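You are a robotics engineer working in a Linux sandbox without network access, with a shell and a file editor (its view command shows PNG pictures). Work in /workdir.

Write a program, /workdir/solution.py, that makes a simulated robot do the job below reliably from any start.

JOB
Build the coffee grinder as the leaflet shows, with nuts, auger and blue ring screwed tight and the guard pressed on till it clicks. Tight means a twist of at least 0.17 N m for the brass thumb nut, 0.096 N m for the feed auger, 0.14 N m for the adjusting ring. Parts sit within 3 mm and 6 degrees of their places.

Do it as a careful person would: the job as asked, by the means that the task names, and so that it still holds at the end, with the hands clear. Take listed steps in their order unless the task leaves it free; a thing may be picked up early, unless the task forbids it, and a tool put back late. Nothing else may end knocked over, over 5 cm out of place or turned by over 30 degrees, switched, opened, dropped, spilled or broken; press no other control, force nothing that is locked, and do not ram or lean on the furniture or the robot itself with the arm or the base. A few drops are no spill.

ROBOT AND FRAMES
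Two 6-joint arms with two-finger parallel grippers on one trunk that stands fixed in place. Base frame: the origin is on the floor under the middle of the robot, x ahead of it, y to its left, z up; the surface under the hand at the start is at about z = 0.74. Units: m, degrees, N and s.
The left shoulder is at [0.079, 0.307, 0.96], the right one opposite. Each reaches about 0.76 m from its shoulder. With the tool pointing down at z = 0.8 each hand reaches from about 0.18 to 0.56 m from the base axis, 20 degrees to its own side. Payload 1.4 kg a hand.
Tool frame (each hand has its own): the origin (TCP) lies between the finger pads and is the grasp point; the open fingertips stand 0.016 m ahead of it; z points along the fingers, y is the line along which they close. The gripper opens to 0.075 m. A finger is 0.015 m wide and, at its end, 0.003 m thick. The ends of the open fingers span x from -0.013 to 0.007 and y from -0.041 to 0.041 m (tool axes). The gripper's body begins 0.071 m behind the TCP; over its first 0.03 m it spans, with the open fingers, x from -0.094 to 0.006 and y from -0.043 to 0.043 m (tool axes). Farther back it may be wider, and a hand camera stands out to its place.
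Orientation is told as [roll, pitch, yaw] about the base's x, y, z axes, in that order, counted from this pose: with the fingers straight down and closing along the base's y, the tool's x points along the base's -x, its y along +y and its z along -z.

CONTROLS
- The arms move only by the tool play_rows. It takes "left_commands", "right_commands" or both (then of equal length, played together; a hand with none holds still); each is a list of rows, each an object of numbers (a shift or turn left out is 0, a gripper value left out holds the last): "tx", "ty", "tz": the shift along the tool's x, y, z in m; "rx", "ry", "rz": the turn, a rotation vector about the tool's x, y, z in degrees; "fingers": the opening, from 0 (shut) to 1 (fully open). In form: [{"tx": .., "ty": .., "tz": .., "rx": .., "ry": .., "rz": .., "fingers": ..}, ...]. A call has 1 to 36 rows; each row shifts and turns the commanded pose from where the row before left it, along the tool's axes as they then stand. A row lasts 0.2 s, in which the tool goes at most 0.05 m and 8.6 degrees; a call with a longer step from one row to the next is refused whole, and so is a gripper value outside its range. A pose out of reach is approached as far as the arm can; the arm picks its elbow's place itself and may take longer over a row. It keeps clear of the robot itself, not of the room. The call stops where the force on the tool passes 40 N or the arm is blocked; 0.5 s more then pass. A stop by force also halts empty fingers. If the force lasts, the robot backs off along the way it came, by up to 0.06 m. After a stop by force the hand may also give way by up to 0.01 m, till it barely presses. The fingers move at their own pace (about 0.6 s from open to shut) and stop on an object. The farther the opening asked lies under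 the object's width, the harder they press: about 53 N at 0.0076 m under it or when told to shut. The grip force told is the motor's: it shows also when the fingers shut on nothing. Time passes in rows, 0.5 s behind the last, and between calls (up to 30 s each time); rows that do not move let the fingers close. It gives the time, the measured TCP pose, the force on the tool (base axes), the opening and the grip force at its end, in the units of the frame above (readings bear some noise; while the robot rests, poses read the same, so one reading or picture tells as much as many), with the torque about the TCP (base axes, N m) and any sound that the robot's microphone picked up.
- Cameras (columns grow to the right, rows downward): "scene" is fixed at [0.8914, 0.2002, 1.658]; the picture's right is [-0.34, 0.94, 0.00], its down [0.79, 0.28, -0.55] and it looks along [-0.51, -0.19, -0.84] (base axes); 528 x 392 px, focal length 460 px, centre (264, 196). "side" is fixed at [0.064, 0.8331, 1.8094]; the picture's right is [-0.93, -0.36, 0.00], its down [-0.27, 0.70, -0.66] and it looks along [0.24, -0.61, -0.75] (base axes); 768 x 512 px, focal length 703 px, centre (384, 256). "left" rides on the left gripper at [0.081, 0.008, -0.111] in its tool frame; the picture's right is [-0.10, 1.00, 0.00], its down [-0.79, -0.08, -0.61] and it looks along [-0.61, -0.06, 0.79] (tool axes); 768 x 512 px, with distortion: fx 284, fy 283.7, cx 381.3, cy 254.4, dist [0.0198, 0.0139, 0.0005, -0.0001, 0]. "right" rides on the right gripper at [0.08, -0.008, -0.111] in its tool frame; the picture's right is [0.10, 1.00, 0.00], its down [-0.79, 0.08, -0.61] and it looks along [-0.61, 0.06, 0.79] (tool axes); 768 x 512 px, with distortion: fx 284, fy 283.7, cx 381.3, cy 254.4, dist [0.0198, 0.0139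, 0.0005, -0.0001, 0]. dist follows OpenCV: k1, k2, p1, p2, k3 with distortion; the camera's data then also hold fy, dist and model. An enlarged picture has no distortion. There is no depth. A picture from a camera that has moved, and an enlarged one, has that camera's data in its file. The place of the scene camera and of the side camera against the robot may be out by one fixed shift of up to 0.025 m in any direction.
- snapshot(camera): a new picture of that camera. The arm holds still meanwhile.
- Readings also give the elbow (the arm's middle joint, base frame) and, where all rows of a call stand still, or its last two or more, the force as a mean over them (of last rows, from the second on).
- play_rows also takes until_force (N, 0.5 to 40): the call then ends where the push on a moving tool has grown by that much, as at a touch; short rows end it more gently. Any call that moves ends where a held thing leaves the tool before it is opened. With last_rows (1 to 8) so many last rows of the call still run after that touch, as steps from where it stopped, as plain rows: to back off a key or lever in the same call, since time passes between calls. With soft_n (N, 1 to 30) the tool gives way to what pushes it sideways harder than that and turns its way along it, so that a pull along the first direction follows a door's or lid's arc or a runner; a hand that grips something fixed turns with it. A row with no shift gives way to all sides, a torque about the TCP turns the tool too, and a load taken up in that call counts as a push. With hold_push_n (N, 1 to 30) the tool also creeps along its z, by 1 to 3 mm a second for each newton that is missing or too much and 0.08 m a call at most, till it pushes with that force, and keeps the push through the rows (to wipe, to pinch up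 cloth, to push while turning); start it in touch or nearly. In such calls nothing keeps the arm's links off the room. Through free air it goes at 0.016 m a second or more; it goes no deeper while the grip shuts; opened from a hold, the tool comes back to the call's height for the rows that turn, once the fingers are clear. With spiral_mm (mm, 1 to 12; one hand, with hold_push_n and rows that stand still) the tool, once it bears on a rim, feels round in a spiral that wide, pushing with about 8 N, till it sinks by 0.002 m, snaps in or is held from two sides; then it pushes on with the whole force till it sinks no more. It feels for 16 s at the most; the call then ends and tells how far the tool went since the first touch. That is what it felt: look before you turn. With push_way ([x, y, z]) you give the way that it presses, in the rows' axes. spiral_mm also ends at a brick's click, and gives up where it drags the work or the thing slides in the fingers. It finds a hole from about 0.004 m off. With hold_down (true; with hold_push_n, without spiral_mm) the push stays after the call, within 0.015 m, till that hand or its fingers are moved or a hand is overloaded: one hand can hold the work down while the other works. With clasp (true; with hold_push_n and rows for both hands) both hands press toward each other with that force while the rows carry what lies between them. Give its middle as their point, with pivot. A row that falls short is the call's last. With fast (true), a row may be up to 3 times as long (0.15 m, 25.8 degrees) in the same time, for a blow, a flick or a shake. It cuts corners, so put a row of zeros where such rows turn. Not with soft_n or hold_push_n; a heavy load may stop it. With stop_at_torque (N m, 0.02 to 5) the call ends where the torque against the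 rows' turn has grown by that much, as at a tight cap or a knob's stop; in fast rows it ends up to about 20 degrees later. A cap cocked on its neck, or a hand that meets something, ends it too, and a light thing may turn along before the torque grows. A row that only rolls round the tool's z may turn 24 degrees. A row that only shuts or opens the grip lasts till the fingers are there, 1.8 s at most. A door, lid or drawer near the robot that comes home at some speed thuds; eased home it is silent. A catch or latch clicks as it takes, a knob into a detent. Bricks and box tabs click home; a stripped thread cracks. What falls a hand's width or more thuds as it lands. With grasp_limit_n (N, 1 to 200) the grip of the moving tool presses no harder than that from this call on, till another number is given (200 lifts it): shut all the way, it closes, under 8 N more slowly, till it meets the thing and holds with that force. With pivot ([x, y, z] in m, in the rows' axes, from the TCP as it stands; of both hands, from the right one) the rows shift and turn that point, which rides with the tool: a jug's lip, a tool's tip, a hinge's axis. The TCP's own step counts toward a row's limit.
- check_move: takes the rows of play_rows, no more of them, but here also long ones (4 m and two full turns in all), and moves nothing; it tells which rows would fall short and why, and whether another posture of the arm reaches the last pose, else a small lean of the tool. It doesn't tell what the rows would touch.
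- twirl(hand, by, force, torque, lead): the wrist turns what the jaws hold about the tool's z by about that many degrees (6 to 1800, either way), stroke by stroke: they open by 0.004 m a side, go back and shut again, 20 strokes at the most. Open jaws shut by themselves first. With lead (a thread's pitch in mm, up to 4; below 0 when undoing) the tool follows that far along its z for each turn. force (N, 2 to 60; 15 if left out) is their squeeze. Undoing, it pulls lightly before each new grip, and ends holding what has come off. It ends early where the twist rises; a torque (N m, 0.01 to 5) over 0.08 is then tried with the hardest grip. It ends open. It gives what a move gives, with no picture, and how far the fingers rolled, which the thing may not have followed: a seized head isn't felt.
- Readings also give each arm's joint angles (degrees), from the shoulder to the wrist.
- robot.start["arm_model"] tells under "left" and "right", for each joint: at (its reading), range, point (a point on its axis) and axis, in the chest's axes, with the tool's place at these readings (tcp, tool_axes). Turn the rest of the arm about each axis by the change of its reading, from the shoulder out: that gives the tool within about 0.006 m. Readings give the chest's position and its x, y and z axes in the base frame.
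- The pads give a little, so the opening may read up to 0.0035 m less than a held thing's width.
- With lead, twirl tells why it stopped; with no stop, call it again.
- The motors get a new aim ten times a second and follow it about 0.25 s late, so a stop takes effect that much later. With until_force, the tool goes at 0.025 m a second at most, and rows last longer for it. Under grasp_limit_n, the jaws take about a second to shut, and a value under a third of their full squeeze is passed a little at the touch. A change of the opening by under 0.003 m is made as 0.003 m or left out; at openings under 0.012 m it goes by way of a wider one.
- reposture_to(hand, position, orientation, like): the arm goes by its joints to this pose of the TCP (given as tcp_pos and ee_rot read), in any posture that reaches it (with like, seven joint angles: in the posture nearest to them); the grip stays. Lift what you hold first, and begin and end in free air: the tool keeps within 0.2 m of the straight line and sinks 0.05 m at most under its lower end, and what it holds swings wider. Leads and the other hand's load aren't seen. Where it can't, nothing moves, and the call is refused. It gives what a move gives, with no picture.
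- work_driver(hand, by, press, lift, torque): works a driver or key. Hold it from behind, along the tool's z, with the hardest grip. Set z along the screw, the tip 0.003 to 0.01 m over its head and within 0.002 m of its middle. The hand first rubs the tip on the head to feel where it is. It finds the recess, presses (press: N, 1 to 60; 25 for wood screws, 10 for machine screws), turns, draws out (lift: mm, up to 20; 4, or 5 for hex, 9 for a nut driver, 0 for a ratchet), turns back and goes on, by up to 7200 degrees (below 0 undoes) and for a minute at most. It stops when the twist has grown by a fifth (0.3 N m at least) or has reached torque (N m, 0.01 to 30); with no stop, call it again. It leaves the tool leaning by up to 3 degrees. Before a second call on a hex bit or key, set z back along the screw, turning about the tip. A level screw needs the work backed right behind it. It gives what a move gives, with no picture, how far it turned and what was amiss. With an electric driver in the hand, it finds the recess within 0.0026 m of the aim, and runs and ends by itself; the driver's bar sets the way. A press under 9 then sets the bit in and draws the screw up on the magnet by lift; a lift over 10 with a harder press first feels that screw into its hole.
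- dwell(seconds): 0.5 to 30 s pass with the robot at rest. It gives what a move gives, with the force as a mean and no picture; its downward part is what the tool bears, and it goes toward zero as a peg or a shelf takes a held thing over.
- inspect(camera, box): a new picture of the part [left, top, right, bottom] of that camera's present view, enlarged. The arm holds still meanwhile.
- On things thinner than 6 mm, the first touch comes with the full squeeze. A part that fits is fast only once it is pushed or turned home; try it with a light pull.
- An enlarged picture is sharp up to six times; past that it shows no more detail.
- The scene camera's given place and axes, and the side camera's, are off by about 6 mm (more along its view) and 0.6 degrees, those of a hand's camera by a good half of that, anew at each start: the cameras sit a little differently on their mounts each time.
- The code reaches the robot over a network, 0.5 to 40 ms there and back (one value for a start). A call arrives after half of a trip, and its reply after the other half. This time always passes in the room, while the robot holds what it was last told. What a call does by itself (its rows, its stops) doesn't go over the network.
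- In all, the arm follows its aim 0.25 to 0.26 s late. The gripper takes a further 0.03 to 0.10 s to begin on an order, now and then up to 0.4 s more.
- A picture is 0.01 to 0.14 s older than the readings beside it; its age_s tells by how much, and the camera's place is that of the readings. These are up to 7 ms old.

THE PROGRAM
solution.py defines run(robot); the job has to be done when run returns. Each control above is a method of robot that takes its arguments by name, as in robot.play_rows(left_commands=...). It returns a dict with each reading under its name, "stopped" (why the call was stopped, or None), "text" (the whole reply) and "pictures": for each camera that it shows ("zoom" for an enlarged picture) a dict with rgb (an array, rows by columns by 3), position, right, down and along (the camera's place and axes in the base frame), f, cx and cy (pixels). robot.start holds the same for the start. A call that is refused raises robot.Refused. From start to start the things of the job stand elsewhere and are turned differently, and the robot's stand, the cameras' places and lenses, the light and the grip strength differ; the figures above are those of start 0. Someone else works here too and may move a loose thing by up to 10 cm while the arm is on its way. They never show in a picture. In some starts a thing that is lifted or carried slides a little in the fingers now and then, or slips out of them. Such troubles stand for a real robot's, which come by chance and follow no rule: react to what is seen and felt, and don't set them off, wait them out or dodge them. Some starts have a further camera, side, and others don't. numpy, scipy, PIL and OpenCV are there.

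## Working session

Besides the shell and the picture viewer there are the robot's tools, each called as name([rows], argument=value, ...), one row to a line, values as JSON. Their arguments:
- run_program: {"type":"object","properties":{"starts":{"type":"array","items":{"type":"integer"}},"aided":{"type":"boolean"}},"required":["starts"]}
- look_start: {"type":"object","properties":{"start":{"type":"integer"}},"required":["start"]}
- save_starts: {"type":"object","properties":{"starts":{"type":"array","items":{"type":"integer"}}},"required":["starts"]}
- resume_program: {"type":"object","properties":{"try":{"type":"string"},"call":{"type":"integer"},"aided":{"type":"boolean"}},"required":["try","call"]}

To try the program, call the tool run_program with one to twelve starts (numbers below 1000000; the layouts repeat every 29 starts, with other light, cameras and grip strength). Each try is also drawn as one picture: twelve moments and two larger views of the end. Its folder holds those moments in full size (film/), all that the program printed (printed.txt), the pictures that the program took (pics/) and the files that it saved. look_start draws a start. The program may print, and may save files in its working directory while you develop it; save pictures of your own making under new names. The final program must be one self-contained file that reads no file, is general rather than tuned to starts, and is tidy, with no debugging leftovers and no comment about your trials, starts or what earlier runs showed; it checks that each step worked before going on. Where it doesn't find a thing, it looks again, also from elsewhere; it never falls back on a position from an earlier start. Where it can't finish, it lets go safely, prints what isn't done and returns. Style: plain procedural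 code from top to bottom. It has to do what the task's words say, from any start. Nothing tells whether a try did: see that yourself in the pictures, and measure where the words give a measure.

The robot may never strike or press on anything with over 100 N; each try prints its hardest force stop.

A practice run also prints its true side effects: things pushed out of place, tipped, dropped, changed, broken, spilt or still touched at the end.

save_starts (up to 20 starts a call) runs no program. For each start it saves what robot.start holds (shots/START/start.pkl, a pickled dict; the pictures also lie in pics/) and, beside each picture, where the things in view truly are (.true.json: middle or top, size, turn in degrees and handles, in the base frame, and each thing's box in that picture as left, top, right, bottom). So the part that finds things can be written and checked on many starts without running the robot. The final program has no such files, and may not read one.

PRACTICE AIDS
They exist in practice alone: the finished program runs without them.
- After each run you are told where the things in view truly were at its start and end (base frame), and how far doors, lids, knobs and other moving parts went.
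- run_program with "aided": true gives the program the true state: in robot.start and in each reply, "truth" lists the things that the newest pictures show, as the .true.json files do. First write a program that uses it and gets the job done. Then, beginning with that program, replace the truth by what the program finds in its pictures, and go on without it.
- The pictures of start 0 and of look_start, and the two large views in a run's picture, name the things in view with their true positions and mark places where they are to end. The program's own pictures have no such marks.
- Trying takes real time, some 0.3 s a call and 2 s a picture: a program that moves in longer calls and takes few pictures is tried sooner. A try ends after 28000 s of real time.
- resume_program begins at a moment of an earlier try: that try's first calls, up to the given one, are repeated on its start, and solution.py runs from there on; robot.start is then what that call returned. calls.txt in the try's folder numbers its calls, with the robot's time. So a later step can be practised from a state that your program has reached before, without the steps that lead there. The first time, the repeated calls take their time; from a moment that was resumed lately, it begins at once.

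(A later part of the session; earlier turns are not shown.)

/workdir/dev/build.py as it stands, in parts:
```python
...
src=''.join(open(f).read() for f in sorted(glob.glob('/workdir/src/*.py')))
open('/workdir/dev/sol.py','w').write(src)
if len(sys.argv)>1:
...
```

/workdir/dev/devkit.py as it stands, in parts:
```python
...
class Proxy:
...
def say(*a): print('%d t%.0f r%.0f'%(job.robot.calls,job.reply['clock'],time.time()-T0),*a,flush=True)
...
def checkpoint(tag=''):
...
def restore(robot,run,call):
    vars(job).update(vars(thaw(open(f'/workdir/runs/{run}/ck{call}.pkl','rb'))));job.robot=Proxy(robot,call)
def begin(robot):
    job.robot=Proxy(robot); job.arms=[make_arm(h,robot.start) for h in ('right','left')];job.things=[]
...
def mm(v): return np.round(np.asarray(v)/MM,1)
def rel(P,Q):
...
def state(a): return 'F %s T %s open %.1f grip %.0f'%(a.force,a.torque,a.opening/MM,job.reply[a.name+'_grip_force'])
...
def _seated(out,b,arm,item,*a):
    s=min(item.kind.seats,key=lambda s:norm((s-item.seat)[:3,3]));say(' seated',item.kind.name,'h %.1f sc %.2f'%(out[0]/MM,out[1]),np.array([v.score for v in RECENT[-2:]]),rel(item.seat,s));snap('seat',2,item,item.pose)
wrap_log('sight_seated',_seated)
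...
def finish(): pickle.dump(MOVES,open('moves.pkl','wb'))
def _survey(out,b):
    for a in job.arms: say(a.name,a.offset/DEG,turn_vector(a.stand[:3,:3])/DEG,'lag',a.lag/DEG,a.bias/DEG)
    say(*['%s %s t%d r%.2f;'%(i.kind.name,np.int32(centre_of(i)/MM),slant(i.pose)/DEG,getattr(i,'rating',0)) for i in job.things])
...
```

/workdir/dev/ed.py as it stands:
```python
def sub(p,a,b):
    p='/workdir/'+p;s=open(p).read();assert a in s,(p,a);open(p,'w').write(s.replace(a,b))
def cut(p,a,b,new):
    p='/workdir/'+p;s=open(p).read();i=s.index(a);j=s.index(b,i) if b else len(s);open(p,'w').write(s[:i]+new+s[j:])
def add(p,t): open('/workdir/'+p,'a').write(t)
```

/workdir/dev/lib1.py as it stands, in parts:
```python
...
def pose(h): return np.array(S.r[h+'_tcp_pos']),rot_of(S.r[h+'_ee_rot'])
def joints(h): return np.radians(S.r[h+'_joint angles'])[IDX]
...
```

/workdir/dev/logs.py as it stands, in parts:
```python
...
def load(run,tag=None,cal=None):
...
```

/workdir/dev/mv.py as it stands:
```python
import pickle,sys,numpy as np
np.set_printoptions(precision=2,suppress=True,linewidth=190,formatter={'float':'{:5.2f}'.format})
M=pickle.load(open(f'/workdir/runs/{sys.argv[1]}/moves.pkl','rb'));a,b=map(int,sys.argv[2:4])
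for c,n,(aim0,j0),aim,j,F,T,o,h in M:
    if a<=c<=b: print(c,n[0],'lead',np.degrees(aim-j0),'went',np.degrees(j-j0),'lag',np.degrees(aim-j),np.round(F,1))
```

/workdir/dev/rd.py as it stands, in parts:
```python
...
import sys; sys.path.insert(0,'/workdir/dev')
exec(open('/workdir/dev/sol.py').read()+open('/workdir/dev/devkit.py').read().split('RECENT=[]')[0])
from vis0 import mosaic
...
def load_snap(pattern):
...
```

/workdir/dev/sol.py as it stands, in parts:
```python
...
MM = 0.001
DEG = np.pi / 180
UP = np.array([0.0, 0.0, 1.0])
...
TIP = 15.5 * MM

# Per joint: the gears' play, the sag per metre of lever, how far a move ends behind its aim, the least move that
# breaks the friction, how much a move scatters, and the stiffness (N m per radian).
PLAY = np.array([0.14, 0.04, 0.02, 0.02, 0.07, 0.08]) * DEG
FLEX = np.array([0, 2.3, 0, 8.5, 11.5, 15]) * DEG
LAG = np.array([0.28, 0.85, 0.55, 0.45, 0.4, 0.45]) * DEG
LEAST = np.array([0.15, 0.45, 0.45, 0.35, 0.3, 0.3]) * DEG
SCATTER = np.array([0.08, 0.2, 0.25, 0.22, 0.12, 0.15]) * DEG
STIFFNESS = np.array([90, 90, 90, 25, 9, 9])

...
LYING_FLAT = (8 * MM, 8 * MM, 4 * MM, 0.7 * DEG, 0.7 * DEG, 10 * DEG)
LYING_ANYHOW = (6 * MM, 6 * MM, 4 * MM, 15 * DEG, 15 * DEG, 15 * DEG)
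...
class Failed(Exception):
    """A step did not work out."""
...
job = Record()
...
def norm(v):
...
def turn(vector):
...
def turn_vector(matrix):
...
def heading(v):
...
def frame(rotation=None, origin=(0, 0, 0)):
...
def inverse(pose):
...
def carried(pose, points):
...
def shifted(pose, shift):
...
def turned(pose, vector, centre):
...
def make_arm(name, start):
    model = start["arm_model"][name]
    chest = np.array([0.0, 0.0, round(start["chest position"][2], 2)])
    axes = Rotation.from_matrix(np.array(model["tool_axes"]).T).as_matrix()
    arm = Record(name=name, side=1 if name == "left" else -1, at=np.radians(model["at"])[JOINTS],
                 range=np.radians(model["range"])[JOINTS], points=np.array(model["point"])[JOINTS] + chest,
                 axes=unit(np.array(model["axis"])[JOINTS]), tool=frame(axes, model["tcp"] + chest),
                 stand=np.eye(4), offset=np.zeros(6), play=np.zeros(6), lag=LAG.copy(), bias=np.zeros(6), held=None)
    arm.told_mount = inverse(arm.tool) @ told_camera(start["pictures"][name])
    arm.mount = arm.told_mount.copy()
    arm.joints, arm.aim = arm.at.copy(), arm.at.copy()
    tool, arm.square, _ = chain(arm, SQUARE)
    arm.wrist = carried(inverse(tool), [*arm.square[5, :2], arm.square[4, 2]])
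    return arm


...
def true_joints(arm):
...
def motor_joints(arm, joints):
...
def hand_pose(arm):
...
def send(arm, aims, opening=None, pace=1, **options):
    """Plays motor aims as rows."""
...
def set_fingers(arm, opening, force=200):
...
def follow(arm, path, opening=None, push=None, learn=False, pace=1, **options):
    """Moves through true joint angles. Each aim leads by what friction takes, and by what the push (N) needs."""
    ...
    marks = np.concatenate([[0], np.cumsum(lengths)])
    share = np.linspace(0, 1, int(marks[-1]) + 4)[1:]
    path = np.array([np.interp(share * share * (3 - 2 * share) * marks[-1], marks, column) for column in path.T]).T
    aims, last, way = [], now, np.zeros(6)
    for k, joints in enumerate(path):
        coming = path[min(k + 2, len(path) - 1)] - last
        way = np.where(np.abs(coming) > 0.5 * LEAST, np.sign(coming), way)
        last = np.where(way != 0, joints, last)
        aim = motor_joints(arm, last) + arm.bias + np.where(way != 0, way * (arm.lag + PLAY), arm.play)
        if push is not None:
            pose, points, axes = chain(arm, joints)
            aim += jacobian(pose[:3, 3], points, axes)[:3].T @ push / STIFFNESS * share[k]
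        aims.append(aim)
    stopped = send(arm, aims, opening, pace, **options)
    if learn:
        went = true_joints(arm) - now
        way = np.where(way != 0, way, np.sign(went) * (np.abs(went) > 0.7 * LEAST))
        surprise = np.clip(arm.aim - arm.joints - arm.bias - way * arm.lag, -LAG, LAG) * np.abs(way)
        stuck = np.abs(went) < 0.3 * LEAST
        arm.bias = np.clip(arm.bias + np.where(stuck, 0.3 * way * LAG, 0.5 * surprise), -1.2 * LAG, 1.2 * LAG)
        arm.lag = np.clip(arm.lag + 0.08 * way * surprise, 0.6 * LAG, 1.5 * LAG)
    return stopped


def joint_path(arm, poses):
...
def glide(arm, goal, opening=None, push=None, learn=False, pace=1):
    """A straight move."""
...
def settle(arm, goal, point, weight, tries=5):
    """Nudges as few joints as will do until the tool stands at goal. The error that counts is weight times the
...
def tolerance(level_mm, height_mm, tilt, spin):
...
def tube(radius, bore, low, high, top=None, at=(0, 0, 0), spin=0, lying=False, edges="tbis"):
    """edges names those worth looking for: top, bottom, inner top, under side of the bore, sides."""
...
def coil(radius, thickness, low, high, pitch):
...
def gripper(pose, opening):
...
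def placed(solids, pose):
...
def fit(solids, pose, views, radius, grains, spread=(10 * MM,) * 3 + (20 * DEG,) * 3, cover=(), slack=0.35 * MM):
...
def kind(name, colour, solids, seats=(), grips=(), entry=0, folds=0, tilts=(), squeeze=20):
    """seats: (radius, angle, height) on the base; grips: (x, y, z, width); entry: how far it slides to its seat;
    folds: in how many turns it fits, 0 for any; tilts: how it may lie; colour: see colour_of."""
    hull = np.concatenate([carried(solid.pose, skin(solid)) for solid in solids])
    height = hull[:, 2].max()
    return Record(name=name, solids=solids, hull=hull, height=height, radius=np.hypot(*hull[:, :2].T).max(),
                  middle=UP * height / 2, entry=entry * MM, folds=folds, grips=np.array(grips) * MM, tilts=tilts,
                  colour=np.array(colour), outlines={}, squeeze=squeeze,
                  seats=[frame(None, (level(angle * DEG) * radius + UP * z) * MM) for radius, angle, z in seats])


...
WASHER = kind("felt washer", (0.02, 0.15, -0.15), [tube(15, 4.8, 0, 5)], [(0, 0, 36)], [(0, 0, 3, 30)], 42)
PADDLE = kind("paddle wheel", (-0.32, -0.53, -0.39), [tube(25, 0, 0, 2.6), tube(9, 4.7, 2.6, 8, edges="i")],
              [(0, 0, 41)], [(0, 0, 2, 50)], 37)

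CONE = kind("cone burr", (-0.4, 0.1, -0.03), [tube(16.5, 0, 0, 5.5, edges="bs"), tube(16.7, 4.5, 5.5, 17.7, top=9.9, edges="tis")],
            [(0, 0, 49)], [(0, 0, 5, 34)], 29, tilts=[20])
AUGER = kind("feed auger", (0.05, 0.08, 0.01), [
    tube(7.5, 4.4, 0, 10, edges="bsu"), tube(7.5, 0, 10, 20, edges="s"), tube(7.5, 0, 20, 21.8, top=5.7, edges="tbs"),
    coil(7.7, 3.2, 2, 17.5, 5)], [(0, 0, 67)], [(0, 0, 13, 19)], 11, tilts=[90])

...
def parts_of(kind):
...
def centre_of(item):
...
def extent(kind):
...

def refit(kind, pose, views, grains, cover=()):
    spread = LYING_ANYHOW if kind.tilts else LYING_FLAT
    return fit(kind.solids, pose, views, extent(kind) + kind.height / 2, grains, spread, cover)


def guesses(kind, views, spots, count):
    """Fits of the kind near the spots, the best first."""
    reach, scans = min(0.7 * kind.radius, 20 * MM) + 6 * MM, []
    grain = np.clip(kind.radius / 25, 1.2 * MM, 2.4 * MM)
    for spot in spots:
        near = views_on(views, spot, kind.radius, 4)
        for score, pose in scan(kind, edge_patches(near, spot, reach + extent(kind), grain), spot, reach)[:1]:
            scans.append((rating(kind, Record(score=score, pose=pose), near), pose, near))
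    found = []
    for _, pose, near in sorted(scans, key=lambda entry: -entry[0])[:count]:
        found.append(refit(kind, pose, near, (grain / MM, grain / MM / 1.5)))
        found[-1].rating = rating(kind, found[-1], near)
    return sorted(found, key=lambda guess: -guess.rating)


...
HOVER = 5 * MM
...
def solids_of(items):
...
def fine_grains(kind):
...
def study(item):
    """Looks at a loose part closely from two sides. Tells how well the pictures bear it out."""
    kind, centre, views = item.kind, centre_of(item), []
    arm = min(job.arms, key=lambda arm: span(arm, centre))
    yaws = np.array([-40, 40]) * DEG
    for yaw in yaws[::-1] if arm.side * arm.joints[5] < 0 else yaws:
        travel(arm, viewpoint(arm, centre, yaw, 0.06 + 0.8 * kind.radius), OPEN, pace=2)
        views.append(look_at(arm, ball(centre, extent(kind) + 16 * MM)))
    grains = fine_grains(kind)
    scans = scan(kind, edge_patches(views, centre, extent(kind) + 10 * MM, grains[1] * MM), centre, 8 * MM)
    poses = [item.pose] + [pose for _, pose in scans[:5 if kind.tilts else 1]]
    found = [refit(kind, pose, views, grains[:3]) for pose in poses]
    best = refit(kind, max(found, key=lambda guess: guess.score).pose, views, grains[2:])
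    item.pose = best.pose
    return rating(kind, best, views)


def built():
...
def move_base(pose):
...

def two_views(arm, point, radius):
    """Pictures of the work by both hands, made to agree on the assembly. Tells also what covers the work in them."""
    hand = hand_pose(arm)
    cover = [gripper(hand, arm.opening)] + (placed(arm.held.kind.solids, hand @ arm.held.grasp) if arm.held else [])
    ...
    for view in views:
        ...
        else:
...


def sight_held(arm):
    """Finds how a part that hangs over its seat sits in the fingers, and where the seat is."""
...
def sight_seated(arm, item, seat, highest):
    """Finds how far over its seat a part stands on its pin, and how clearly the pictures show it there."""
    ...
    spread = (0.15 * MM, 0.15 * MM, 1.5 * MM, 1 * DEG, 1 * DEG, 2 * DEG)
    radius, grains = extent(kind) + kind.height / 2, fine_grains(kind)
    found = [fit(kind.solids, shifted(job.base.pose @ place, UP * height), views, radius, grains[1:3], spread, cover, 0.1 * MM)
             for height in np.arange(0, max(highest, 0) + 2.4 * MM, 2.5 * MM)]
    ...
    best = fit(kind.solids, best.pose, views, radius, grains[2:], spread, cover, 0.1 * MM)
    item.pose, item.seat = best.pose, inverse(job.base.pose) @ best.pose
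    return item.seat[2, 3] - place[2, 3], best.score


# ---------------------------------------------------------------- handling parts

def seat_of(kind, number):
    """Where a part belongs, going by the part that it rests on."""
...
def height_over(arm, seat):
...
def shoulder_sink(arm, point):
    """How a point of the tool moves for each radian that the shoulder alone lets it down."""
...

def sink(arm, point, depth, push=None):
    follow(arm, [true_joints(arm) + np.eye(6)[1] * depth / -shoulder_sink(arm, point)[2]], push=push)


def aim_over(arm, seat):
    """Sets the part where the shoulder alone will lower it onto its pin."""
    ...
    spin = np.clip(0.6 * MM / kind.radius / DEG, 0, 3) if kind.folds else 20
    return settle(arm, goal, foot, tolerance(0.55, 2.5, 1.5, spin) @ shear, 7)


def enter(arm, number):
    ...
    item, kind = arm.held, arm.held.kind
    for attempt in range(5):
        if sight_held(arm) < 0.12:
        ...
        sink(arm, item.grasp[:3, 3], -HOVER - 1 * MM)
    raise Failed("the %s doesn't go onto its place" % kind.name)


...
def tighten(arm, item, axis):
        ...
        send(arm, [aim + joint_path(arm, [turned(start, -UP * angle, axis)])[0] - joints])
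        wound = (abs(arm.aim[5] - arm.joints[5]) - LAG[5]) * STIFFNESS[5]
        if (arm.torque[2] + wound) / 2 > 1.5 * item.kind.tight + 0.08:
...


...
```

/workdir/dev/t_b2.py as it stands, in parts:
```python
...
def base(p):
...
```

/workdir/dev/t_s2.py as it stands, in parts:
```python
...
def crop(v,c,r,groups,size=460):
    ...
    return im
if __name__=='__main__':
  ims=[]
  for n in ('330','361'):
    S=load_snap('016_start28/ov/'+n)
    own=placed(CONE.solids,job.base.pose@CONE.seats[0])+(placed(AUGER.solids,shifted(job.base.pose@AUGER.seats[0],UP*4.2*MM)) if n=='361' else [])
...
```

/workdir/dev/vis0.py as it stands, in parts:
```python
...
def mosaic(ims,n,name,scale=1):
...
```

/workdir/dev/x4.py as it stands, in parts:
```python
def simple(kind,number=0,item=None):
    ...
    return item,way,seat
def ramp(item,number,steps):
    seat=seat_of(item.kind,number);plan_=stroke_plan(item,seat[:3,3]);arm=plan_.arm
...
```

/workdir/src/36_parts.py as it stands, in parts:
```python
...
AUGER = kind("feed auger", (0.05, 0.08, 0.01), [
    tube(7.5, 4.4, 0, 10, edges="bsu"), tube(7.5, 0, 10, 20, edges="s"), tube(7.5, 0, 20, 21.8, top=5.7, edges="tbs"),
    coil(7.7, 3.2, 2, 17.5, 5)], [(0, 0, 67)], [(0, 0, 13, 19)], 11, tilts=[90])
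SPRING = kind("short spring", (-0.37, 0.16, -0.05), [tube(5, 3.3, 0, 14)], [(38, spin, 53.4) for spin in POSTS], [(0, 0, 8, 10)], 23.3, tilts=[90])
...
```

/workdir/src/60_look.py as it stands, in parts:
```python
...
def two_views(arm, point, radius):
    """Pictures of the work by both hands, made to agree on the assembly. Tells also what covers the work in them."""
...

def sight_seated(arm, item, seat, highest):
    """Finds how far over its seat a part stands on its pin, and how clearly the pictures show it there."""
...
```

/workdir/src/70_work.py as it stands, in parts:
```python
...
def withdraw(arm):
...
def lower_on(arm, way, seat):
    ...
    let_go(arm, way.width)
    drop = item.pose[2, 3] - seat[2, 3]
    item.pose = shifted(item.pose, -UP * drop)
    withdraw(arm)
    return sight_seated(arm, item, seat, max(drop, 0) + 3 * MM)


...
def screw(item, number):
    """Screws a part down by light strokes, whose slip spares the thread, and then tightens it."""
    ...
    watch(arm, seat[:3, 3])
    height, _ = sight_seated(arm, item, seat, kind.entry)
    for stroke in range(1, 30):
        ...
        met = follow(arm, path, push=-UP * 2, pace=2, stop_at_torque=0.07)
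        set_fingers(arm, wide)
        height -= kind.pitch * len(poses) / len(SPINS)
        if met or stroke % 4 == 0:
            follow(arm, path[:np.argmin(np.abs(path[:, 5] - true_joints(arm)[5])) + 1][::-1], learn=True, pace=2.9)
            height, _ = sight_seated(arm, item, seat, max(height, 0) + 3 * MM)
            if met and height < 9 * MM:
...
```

View /workdir/pics/v.png

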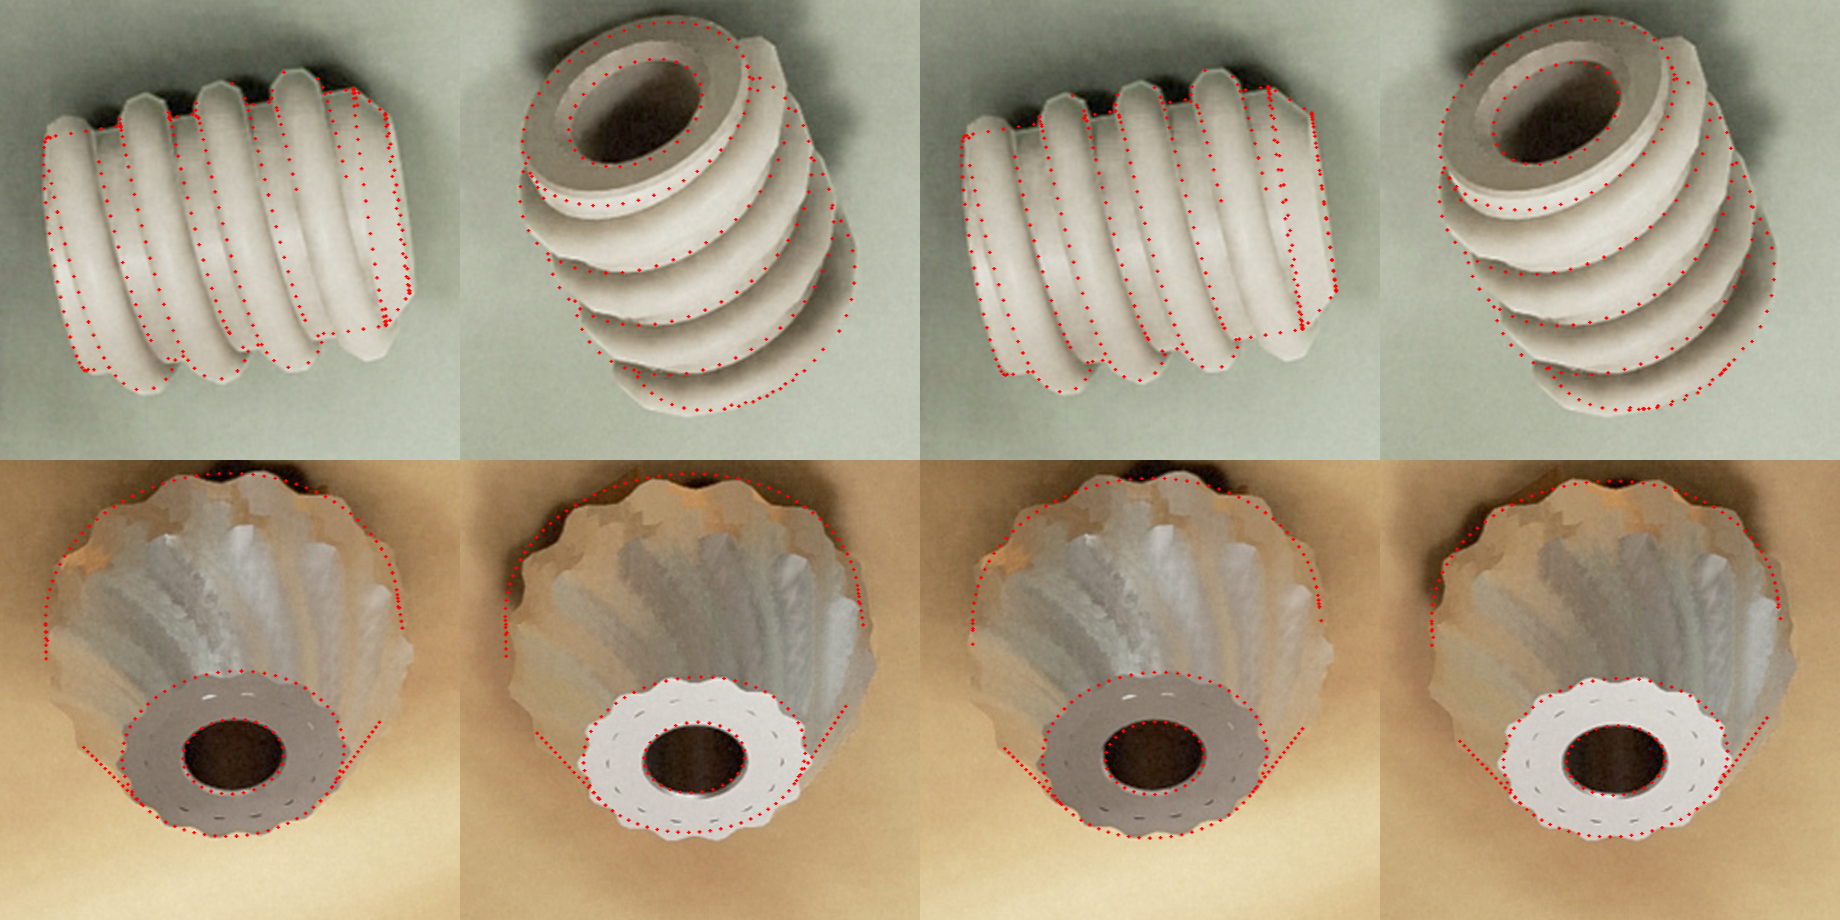

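```bash
cd /workdir/dev; python3 mv.py 016_start28 254 265; python3 mv.py 016_start28 289 292;  python3 mv.py 016_start28 315 324; python3 mv.py 016_start28 347 355
```

```text
254 l lead [-0.18  1.78 -0.20 -0.73 -0.07 -2.23] went [-0.10  1.17 -0.04 -0.38 -0.03 -1.51] lag [-0.07  0.61 -0.16 -0.35 -0.04 -0.72] [-1.40  0.30 -0.60]
255 l lead [-0.18 -0.10 -0.20  0.15 -0.07 -1.06] went [-0.13 -0.02 -0.06  0.03  0.02 -0.41] lag [-0.05 -0.07 -0.14  0.12 -0.08 -0.64] [-0.80 -0.40 -0.30]
256 l lead [-0.18 -0.10 -0.20  0.15 -0.07  0.73] went [-0.01 -0.05  0.03 -0.01  0.03  0.39] lag [-0.17 -0.04 -0.23  0.16 -0.10  0.35] [ 0.10 -1.40 -0.30]
257 l lead [-0.18  1.90 -0.20  0.17 -0.07 -0.17] went [-0.03  0.70 -0.08  0.10 -0.06 -0.05] lag [-0.15  1.20 -0.12  0.07 -0.01 -0.12] [-0.80  1.50  1.60]
258 l lead [-0.18  2.21  0.41  0.09 -0.10 -0.17] went [-0.04  0.12 -0.10  0.08  0.00 -0.03] lag [-0.13  2.09  0.52  0.00 -0.11 -0.14] [-0.60 -0.90  6.60]
259 l lead [-0.18 -1.73 -0.20  0.13 -0.07 -0.17] went [ 0.00 -0.18 -0.12  0.28 -0.00  0.00] lag [-0.18 -1.56 -0.07 -0.14 -0.07 -0.17] [ 0.30  0.30 -1.00]
262 l lead [-0.18 -1.63 -0.20 -0.73 -0.07 -0.17] went [ 0.09 -0.23 -0.14 -0.31  0.06  0.01] lag [-0.26 -1.40 -0.05 -0.41 -0.13 -0.18] [-2.20  0.40 -0.60]
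263 l lead [-0.18 -1.65 -0.20  0.10 -0.07 -0.17] went [-0.04 -0.19 -0.05  0.08 -0.01 -0.02] lag [-0.14 -1.46 -0.15  0.02 -0.06 -0.15] [-0.10 -0.60 -1.00]
264 l lead [-0.18  1.49 -0.20  0.13 -0.07 -0.17] went [-0.06  0.61  0.01 -0.03 -0.05  0.02] lag [-0.12  0.88 -0.21  0.16 -0.02 -0.19] [-2.60  0.70  0.20]
265 l lead [-0.18  1.88  0.41  0.05 -0.10 -0.17] went [ 0.02  0.26  0.04 -0.20  0.05 -0.05] lag [-0.20  1.62  0.37  0.25 -0.15 -0.12] [-1.50  0.80  1.50]
289 l lead [-0.02  1.89 -1.24 -0.03 -0.09  1.60] went [-0.04  1.07 -0.60 -0.21  0.01  1.30] lag [ 0.02  0.82 -0.64  0.18 -0.10  0.30] [-0.60  0.90 -0.80]
290 l lead [-0.02  2.10 -0.11 -0.01 -0.09 -0.08] went [-0.15  1.06 -0.13 -0.12 -0.18 -0.12] lag [ 0.12  1.04  0.02  0.11  0.09  0.04] [ 1.10  0.10 -0.90]
291 l lead [-0.02  2.24  0.46 -0.28  0.01 -0.10] went [-0.00  1.00  0.37 -1.10  0.19 -0.00] lag [-0.01  1.25  0.09  0.82 -0.18 -0.10] [ 0.60  0.90  0.70]
292 l lead [ 0.82 -2.17  3.67 -3.30  1.28  0.74] went [ 0.44 -0.55  2.43 -2.61  0.86  0.36] lag [ 0.37 -1.62  1.24 -0.69  0.42  0.38] [ 2.50 -1.20  1.20]
315 l lead [-0.02  1.23 -0.28 -1.14 -0.02  1.35] went [ 0.03  1.18 -0.13 -1.02 -0.04  0.98] lag [-0.05  0.05 -0.14 -0.12  0.03  0.37] [-1.20  0.40 -0.60]
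316 l lead [-0.02 -1.70 -0.28  1.01 -0.01  0.01] went [-0.07 -0.13 -0.26  0.80 -0.03 -0.08] lag [ 0.05 -1.57 -0.01  0.21  0.01  0.08] [ 1.50  0.50 -1.10]
317 l lead [-0.02 -1.80 -0.28 -0.75 -0.01  0.01] went [-0.12 -0.25 -0.02 -0.66  0.03 -0.02] lag [ 0.10 -1.54 -0.26 -0.09 -0.04  0.02] [ 3.00 -1.00 -0.90]
318 l lead [-0.02 -0.73 -0.28  0.91 -0.01  0.01] went [ 0.14  0.12 -0.00  0.94 -0.02  0.03] lag [-0.16 -0.85 -0.27 -0.02  0.01 -0.02] [-2.30  1.50 -1.40]
319 l lead [-0.02 -0.73 -0.28 -0.95 -0.01  0.01] went [-0.08 -0.01 -0.02 -0.40 -0.05  0.01] lag [ 0.06 -0.72 -0.25 -0.55  0.03 -0.00] [-0.60  1.00 -0.90]
320 l lead [-0.02 -0.73 -0.28 -0.14 -0.01 -0.77] went [ 0.01 -0.02  0.01 -0.08  0.03 -0.26] lag [-0.02 -0.71 -0.28 -0.05 -0.05 -0.51] [ 0.00 -0.30 -1.80]
321 l lead [-0.02 -0.73 -0.28 -0.14 -0.01  0.77] went [-0.07 -0.00 -0.07  0.15 -0.08  0.21] lag [ 0.06 -0.73 -0.21 -0.28  0.07  0.56] [-0.10 -0.20 -1.50]
322 l lead [-0.02  1.15 -0.28 -0.12 -0.01  0.07] went [ 0.07  0.33  0.06 -0.27  0.12  0.14] lag [-0.09  0.82 -0.34  0.15 -0.13 -0.08] [ 0.40  0.30 -0.60]
323 l lead [-0.01  1.54  0.34 -0.16  0.11  0.04] went [-0.18  0.74  0.17 -0.70  0.08 -0.08] lag [ 0.16  0.80  0.18  0.54  0.03  0.12] [-0.20  1.00  0.20]
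324 l lead [-0.84  1.66  3.10 -4.85 -2.13 -0.71] went [-0.67  1.11  2.62 -4.09 -1.79 -0.44] lag [-0.17  0.56  0.48 -0.76 -0.35 -0.27] [-0.90 -0.30  3.10]
347 l lead [ 0.12 -0.05 -5.10  7.25 -0.13  1.05] went [-0.03  0.02 -4.67  7.13 -0.26  0.63] lag [ 0.15 -0.07 -0.43  0.11  0.13  0.41] [-0.40 -0.70 -0.80]
348 l lead [ 0.12 -0.01 -0.23 -0.08 -0.13 -1.14] went [ 0.01 -0.01 -0.00  0.18 -0.03 -0.59] lag [ 0.11  0.00 -0.23 -0.26 -0.10 -0.56] [-0.70  0.30 -0.40]
349 l lead [ 0.12 -0.01 -0.23 -0.08 -0.13 -0.78] went [-0.02 -0.06  0.02  0.03 -0.01 -0.40] lag [ 0.15  0.05 -0.26 -0.11 -0.12 -0.38] [ 0.10  0.20  0.50]
350 l lead [ 0.12 -0.01 -0.23 -0.08 -0.13  0.88] went [ 0.03 -0.04 -0.01  0.01  0.02  0.55] lag [ 0.09  0.03 -0.22 -0.09 -0.15  0.33] [-0.50  0.20 -2.00]
351 l lead [ 0.12 -0.01 -0.23 -0.08 -0.13 -0.96] went [-0.06  0.04  0.02 -0.13 -0.15 -0.33] lag [ 0.19 -0.05 -0.25  0.04  0.01 -0.64] [-0.60  0.80 -0.50]
352 l lead [ 0.12  1.24 -0.23 -0.08  0.86  1.10] went [ 0.13  0.39  0.00 -0.09  0.50  0.92] lag [-0.01  0.86 -0.24  0.01  0.36  0.19] [ 0.20 -0.20  0.80]
353 l lead [ 0.12  0.04 -0.23 -0.08 -0.11 -1.29] went [-0.05  0.08 -0.06 -0.01 -0.10 -0.66] lag [ 0.18 -0.03 -0.18 -0.07 -0.01 -0.63] [-0.60 -0.20 -0.20]
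354 l lead [ 0.12  1.95 -0.23 -0.07 -0.11 -0.20] went [ 0.08  1.03  0.03 -0.56  0.33 -0.08] lag [ 0.05  0.91 -0.26  0.49 -0.43 -0.12] [ 0.50 -0.40  0.40]
355 l lead [ 0.13  2.31  0.59  1.66 -0.24 -0.19] went [ 0.00  0.40  0.13 -0.62  0.08 -0.04] lag [ 0.12  1.92  0.46  2.28 -0.32 -0.15] [-3.10  2.10  6.20]
```

```bash
cd /workdir/dev; cat > t_lag.py <<'E'
import pickle,numpy as np
np.set_printoptions(precision=2,suppress=True,linewidth=190)
L0=np.array([0.28,0.85,0.55,0.45,0.4,0.45]);seqs=[]
for run in ('012_start26','012_start28','013_start28','014_start28','016_start28'):
    M=pickle.load(open(f'/workdir/runs/{run}/moves.pkl','rb'))
    for n in ('left','right'):
        seqs.append([(np.degrees(aim-j0),np.degrees(j-j0),np.degrees(aim-j),np.linalg.norm(F),o) for c,m,(a0,j0),aim,j,F,T,o,h in M if m==n])
for k in range(6):
    for d in (-1,1):
        sm=[(d*lag[k]) for s in seqs for lead,went,lag,F,o in s if F<3.5 and 0.17<d*went[k]<1.6 and np.abs(went).max()<3 and d*lead[k]>0]
        bg=[(d*lag[k]) for s in seqs for lead,went,lag,F,o in s if F<3.5 and 1.6<d*went[k]<8 and np.abs(went).max()<10]
        st=[(d*lag[k]) for s in seqs for lead,went,lag,F,o in s if F<3.5 and abs(went[k])<0.12 and np.abs(went).max()<3 and d*lead[k]>0.3]
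        print(k,d,'small n%d %.2f+-%.2f'%(len(sm),np.mean(sm),np.std(sm)),'mid n%d %.2f+-%.2f'%(len(bg),np.mean(bg+[0]*(not bg)),np.std(bg+[0]*(not bg))),'stuck max',np.sort(st)[-4:])
for rate,big,cross in ((0,0,0),(.3,0,0),(.5,0,0),(.7,0,0),(.5,.2,0),(.5,.2,-.3),(.5,.2,-1),(.5,.2,.3),(.3,.15,0)):
    E=[[] for _ in range(6)]
    for s in seqs:
        L=np.array([L0,L0]);L[0,1]=1.35
        for lead,went,lag,F,o in s:
            for k in range(6):
                d=np.sign(went[k]);i=int(d>0)
                if F>3.5 or abs(went[k])<0.17 or d*lead[k]<0: continue
                e=d*lag[k]-L[i,k];small=np.abs(went).max()<3
                if small: E[k].append(e)
                r=(rate if small else big)*np.clip(e,-L0[k],L0[k]);L[i,k]+=r;L[1-i,k]+=cross*r
    print(rate,big,cross,np.array([np.sqrt(np.mean(np.square(e))) for e in E]))
E
python3 t_lag.py
```

```text
0 -1 small n11 0.23+-0.22 mid n0 0.00+-0.00 stuck max [0.43 0.45 0.48 0.48]
0 1 small n14 0.34+-0.06 mid n0 0.00+-0.00 stuck max [0.29 0.29 0.31 0.38]
1 -1 small n16 1.17+-0.42 mid n15 1.13+-0.30 stuck max [1.28 1.32 1.48 1.49]
1 1 small n30 0.86+-0.37 mid n11 0.59+-0.20 stuck max [0.31 0.34 0.63 0.7 ]
2 -1 small n26 0.26+-0.52 mid n14 0.52+-0.41 stuck max [0.42 0.61 0.76 1.02]
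2 1 small n28 0.24+-0.32 mid n9 0.69+-0.57 stuck max [1.1  1.31 1.36 1.55]
3 -1 small n30 -0.05+-0.40 mid n19 0.46+-0.40 stuck max [0.42 0.67 0.76 0.9 ]
3 1 small n41 0.10+-0.37 mid n14 0.41+-0.29 stuck max [0.53 0.72 0.85 0.95]
4 -1 small n23 0.38+-0.26 mid n3 0.26+-0.15 stuck max [0.3  0.55 0.7 ]
4 1 small n25 0.37+-0.21 mid n1 0.46+-0.00 stuck max [0.49 0.52 0.56 0.74]
5 -1 small n58 0.52+-0.18 mid n2 0.84+-0.03 stuck max [0.67 0.74 0.77 0.8 ]
5 1 small n26 0.34+-0.13 mid n1 0.61+-0.00 stuck max [0.24 0.57 0.58]
0 0 0 [0.21 0.39 0.61 0.54 0.24 0.19]
0.3 0 0 [0.21 0.42 0.51 0.45 0.25 0.17]
0.5 0 0 [0.21 0.44 0.51 0.44 0.26 0.18]
0.7 0 0 [0.21 0.47 0.52 0.45 0.27 0.19]
0.5 0.2 0 [0.22 0.39 0.5  0.43 0.26 0.17]
0.5 0.2 -0.3 [0.22 0.4  0.51 0.43 0.26 0.17]
0.5 0.2 -1 [0.22 0.43 0.62 0.53 0.24 0.18]
0.5 0.2 0.3 [0.22 0.4  0.5  0.42 0.26 0.18]
0.3 0.15 0 [0.22 0.38 0.51 0.43 0.25 0.16]
```

```bash
cd /workdir/dev
python3 - <<'E'
from ed import *
cut('src/36_parts.py','    tube(7.5, 4.4, 0, 10',', [(0, 0, 67)]','''    tube(7.7, 4.2, 0, 10, edges="bsu"), tube(7.7, 0, 10, 19.8, edges="s"), tube(7.7, 0, 19.8, 22.1, top=5.6, edges="tbs"),
    coil(7.9, 2.9, 1.5, 19, 5)]''')
sub('src/36_parts.py','[(0, 0, 67)], [(0, 0, 13, 19)], 11,','[(0, 0, 66.7)], [(0, 0, 13, 18.5)], 11.3,')
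sub('src/36_parts.py','tube(16.5, 0, 0, 5.5, edges="bs"), tube(16.7, 4.5, 5.5, 17.7, top=9.9, edges="tis")','tube(16.3, 0, 0, 5.6, edges="bs"), tube(16.9, 4.5, 5.6, 17.6, top=10, edges="tis")')
sub('src/36_parts.py','colour=np.array(colour), outlines={},','''colour=np.array(colour), outlines={},
                  spins=np.arange(5 if solids[-1].shape == "coil" else 1) * 72 * DEG,''')
sub('src/00_head.py','LAG = np.array([0.28, 0.85, 0.55, 0.45, 0.4, 0.45]) * DEG','LAG = np.array([[0.3, 1.25, 0.5, 0.35, 0.4, 0.5], [0.3, 0.8, 0.5, 0.35, 0.4, 0.4]]) * DEG')
sub('src/00_head.py','[0.15, 0.45, 0.45, 0.35, 0.3, 0.3]','[0.15, 0.4, 0.5, 0.5, 0.3, 0.3]')
sub('src/00_head.py','[0.08, 0.2, 0.25, 0.22, 0.12, 0.15]','[0.08, 0.25, 0.3, 0.3, 0.15, 0.15]')
sub('src/00_head.py','[90, 90, 90, 25, 9, 9]','[90, 120, 90, 25, 9, 9]')
sub('src/00_head.py','how far a move ends behind its aim,','how far a move down or up ends behind its aim,')
sub('src/20_arm.py',' bias=np.zeros(6),','')
sub('src/25_move.py','''        aim = motor_joints(arm, last) + arm.bias + np.where(way != 0, way * (arm.lag + PLAY), arm.play)
''','''        lead = np.select([way < 0, way > 0], [-arm.lag[0] - PLAY, arm.lag[1] + PLAY], arm.play + (arm.lag[1] - arm.lag[0]) / 2)
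        aim = motor_joints(arm, last) + lead
''')
cut('src/25_move.py','        went = true_joints(arm) - now','    return stopped','''        went, ways = true_joints(arm) - now, np.array([[-1], [1]])
        seen = ways * (arm.aim - arm.joints) + 0.2 * DEG * (np.abs(went) < 0.3 * LEAST)
        rate = 0.5 if np.abs(went).max() < 3 * DEG else 0.15
        arm.lag = np.clip(arm.lag + rate * (way == ways) * np.clip(seen - arm.lag, -LAG, LAG), 0.2 * LAG, 2.2 * LAG)
''')
sub('src/70_work.py','- LAG[5]) * STIFFNESS[5]','- arm.lag[:, 5].mean()) * STIFFNESS[5]')
cut('src/70_work.py','def sink','def aim_over','''def sink(arm, point, depth):
    """Lets the hand down, or up, by the shoulder alone, as far as it goes without force."""
    end = carried(hand_pose(arm), point)[2] - depth
    for more in np.array([0, 1.5, 3]) * MM * np.sign(depth):
        left = carried(hand_pose(arm), point)[2] - end
        if left * np.sign(depth) < 2.5 * MM or (more > 0 and arm.force[2] > 4):
            return
        follow(arm, [true_joints(arm) + np.eye(6)[1] * (left + more) / -shoulder_sink(arm, point)[2]])


''')
sub('src/70_work.py','def aim_over(arm, seat):','def aim_over(arm, seat):')
sub('src/70_work.py','tolerance(0.55, 2.5, 1.5, spin) @ shear, 7)','tolerance(0.65, 3, 2, spin) @ shear, 8)')
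cut('src/70_work.py','    for attempt in range(5):','    raise Failed("the %s doesn\'t go onto','''    for aside in (0, 0, 1, 1j, -1, -1j):
        if sight_held(arm) < 0.12:
            raise Failed("the %s isn't seen in the fingers" % kind.name)
        seat = seat_of(kind, number)
        aim_over(arm, shifted(seat, np.array([aside.real, aside.imag, 0]) * MM))
        sink(arm, item.grasp[:3, 3], height_over(arm, seat) - kind.entry + 7 * MM)
        if height_over(arm, seat) < kind.entry - 2.4 * MM:
            return seat
        sink(arm, item.grasp[:3, 3], -HOVER - 2 * MM)
''')
cut('src/42_find.py','def refit','def guesses','''def best_fit(kind, poses, views, grains, spread, cover=(), slack=0.35 * MM):
    """Fits from each of the poses, a coil also turned, and refines the best at the finest grain."""
    radius = extent(kind) + kind.height / 2
    starts = [pose @ frame(turn(UP * spin)) for pose in poses for spin in kind.spins]
    if len(starts) > 1:
        found = [fit(kind.solids, pose, views, radius, grains[:-1], spread, cover, slack) for pose in starts]
        starts, grains = [max(found, key=lambda guess: guess.score).pose], grains[-2:]
    return fit(kind.solids, starts[0], views, radius, grains, spread, cover, slack)


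def refit(kind, pose, views, grains):
    return best_fit(kind, [pose], views, grains, LYING_ANYHOW if kind.tilts else LYING_FLAT)


''')
cut('src/60_look.py','    found = [refit(kind, pose, views, grains[:3])','    item.pose = best.pose\n    return rating','''    best = best_fit(kind, poses, views, grains, LYING_ANYHOW if kind.tilts else LYING_FLAT)
''')
cut('src/60_look.py','    radius, grains = extent(kind) + kind.height / 2, fine_grains(kind)\n    found = [fit(kind.solids, shifted(job','    item.pose, item.seat = best','''    poses = [shifted(job.base.pose @ place, UP * height) for height in np.arange(0, max(highest, 0) + 2.4 * MM, 2.5 * MM)]
    best = best_fit(kind, poses, views, fine_grains(kind)[1:], spread, cover, 0.1 * MM)
''')
sub('dev/devkit.py',",'lag',a.lag/DEG,a.bias/DEG)",",'lag',(a.lag/DEG).ravel())")
sub('dev/devkit.py',"job.robot=Proxy(robot,call)","job.robot=Proxy(robot,call)\n    for a in job.arms: a.lag=a.lag if a.lag.ndim==2 else LAG.copy()")
E
python3 build.py; cat > t_s4.py <<'E'
from t_s2 import *
def replay(pattern,top,fix=True,spin=None):
    S=load_snap(pattern);it=S.item;kind=it.kind
    for i in built():
        if fix and i.kind in (WASHER,PADDLE,CONE): i.seat=i.kind.seats[0].copy()
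    move_base(job.base.pose);V=iter(S.views)
    globals()['look_at']=lambda *a:next(V)
    num=int(np.argmin([norm((s-it.seat)[:2,3]) for s in kind.seats]));t=time.time()
    h,sc=sight_seated(S.views[0].arm,it,seat_of(kind,num),top*MM);print(pattern,kind.name,'h %.1f sc %.2f'%(h/MM,sc),[round(v.score,2) for v in S.views],'%.1fs'%(time.time()-t),rel(it.seat,kind.seats[num]))
    return [crop(v,centre_of(it),extent(kind)+8*MM,[(placed(kind.solids,it.pose),solids_of([i for i in built() if i is not it]),(255,0,0))]) for v in S.views]
import t_s2,t_s,rd
def replay2(*a,**k):
    out=replay(*a,**k);return out
src=open('/workdir/dev/sol.py').read()
exec(src[src.index('def two_views'):src.index('# ---------------------------------------------------------------- handling parts')])
if __name__=='__main__':
    mosaic(sum([replay('016_start28/ov/'+n,t) for n,t in (('272',14),('298',24),('330',10),('361',11))],[]),4,'v',1)
E
python3 t_s4.py
```

```text
016_start28/ov/272 felt washer h 0.2 sc 0.64 [np.float64(0.57), np.float64(0.54)] 1.4s [-0.2  0.4  0.2] tilt 1.5 spin -0.0
016_start28/ov/298 paddle wheel h -0.4 sc 0.48 [np.float64(0.53), np.float64(0.54)] 1.7s [ 0.1  0.2 -0.4] tilt 0.5 spin -0.0
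016_start28/ov/330 cone burr h 2.3 sc 0.43 [np.float64(0.61), np.float64(0.54)] 1.5s [-0.2  0.   2.3] tilt 1.0 spin -0.0
016_start28/ov/361 feed auger h 7.4 sc 0.43 [np.float64(0.59), np.float64(0.53)] 5.3s [-0.   0.   7.4] tilt 1.9 spin 72.1
```

View /workdir/pics/v.png

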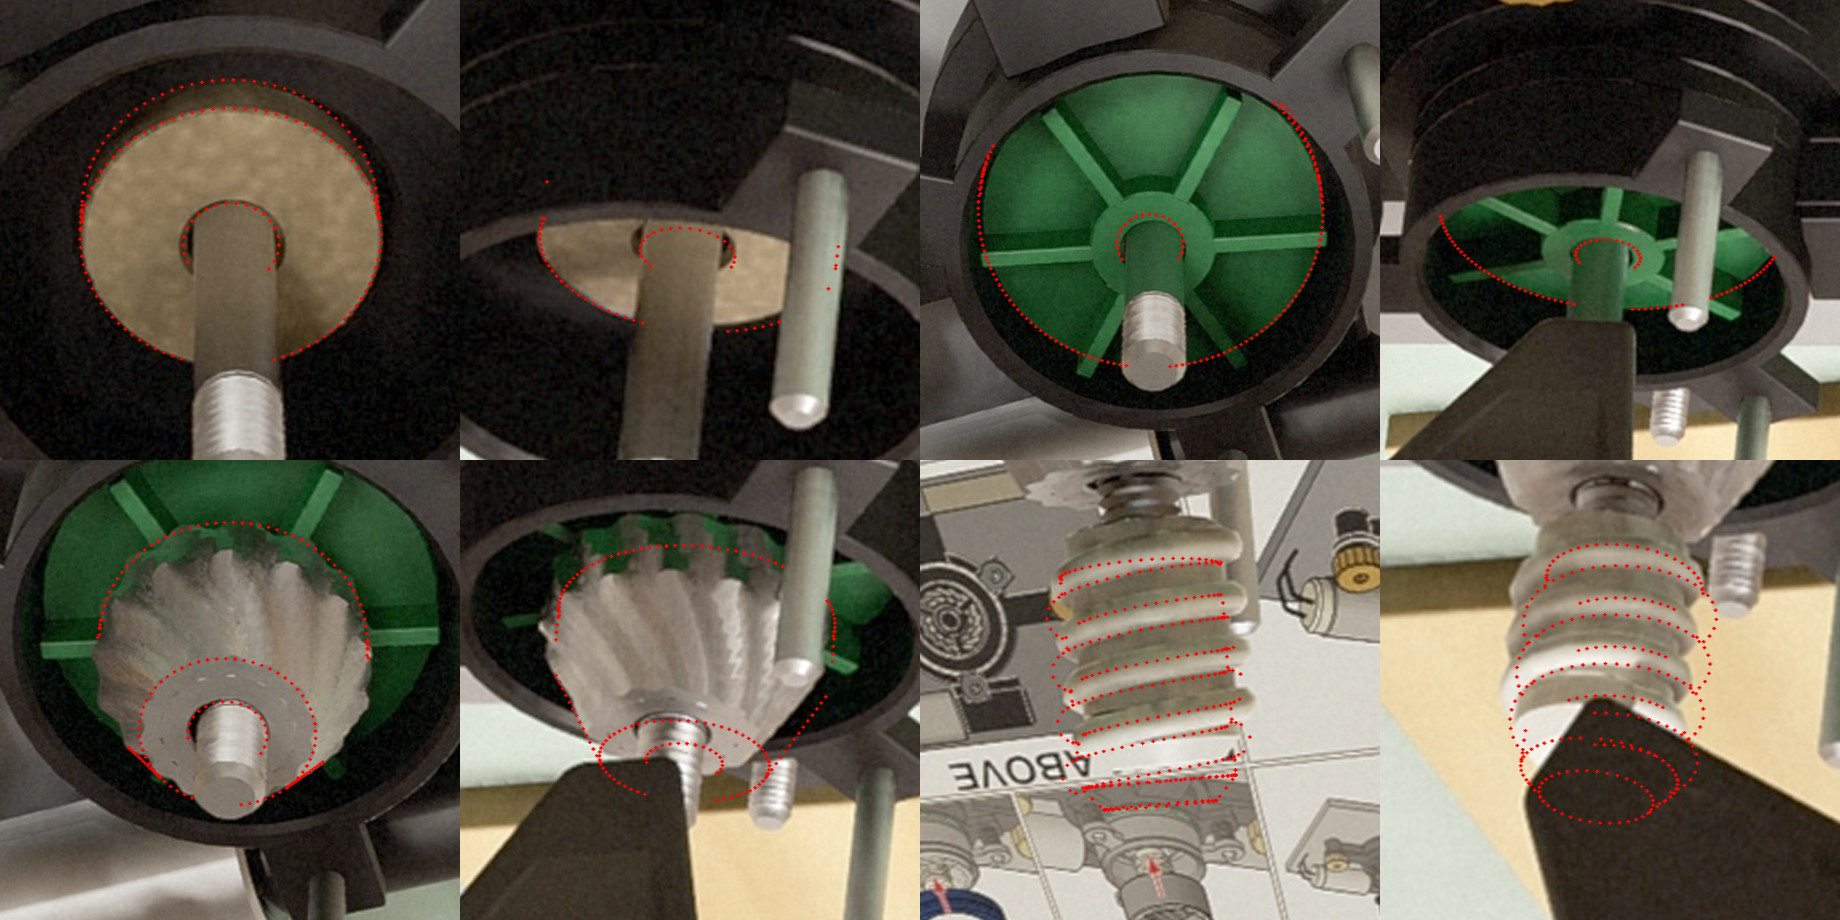

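```bash
cd /workdir/dev; python3 - <<'E'
from ed import *
sub('src/36_parts.py','top=10, edges="tis")','top=10, edges="tbis")')
cut('src/60_look.py','def sight_seated',None,'''def sight_seated(arm, item, seat, expected, highest):
    """Finds how far over its seat a part stands on its pin, and how clearly the pictures show it there."""
    kind = item.kind
    spin = heading((inverse(seat) @ item.pose)[:, 0]) * bool(kind.folds)
    place, item.seat = inverse(job.base.pose) @ seat @ frame(turn(UP * spin)), None
    views = two_views(arm, seat[:3, 3] + kind.middle, max(kind.radius + 10 * MM, 45 * MM))
    cover = [gripper(hand_pose(arm), arm.opening)] + solids_of(built())
    spread, found = (0.25 * MM, 0.25 * MM, 1.5 * MM, 1.5 * DEG, 1.5 * DEG, 2 * DEG), []
    for heights in ([expected], np.arange(0, max(highest, 0) + 2.4 * MM, 2.5 * MM)):
        poses = [shifted(job.base.pose @ place, UP * height) for height in heights]
        found.append(best_fit(kind, poses, views, fine_grains(kind)[1:], spread, cover, 0.15 * MM))
    best = found[int(found[1].score > found[0].score + 0.06)]
    item.pose, item.seat = best.pose, inverse(job.base.pose) @ best.pose
    return item.seat[2, 3] - place[2, 3], best.score
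''')
sub('src/70_work.py','sight_seated(arm, item, seat, max(drop, 0) + 3 * MM)','sight_seated(arm, item, seat, 0, max(drop, 0) + 3 * MM)')
sub('src/70_work.py','    drop = item.pose[2, 3] - seat[2, 3]\n','    drop = item.pose[2, 3] - seat[2, 3]\n    say("drop", mm(drop), state(arm))\n')
sub('src/70_work.py','sight_seated(arm, item, seat, kind.entry)','sight_seated(arm, item, seat, height, kind.entry)')
sub('src/70_work.py','sight_seated(arm, item, seat, max(height, 0) + 3 * MM)','sight_seated(arm, item, seat, max(height, 0), max(height, 0) + 3 * MM)')
sub('src/70_work.py','        set_fingers(arm, wide)\n        height -=','        say("  stroke",stroke,met,state(arm),mm((hand_pose(arm)@frame(None,UP*9*MM))[:3,3]-seat[:3,3]),(arm.aim-arm.joints)[5]/DEG)\n        set_fingers(arm, wide)\n        height -=')
cut('dev/x4.py','def ramp',None,'''def ramp(item,number,plan_,h,steps):
    seat=seat_of(item.kind,number);arm=plan_.arm
    P=[shifted(p,seat[:3,3]-plan_.low) for p in plan_.poses];glide(arm,P[0]);follow(arm,joint_path(arm,P[:len(P)//3]),learn=True);settle(arm,P[len(P)//3-1],UP*TIP,tolerance(1.5,1.2,3,5),3);set_fingers(arm,0,40)
    start=hand_pose(arm);q0=true_joints(arm);a0=arm.aim.copy();j0=arm.joints.copy()
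    for k in steps:
        q=joint_path(arm,[turned(start,-UP*k*DEG,seat[:3,3])])[0];send(arm,[a0+q-q0])
        say('ramp',k,'turned %.1f'%(turn_vector(hand_pose(arm)[:3,:3]@start[:3,:3].T)[2]/DEG),state(arm),'%.1f'%((arm.aim-arm.joints)[5]/DEG))
        if arm.torque[2]>0.6: break
    follow(arm,[true_joints(arm)]);set_fingers(arm,plan_.width+10*MM);withdraw(arm)
def nominal():
    for i in built():
        if i.kind in (WASHER,PADDLE,CONE): i.seat=i.kind.seats[0].copy()
    move_base(job.base.pose)
def run(robot):
    restore(robot,'016_start28',361)
    try:
        nominal();item=parts_of(AUGER)[0];item.seat=shifted(AUGER.seats[0],UP*4.2*MM);move_base(job.base.pose)
        run_,h=screw(item,0);checkpoint('auger down');ramp(item,0,run_,h,range(3,60,4));checkpoint('auger')
        for n in range(3):
            item,way,seat=simple(SPRING,n);lower_on(way.arm,way,seat);checkpoint('spring')
    except Exception: traceback.print_exc(file=sys.stdout)
    finish()
''')
E
python3 build.py devkit.py x4.py
```

```text
(no output)
```

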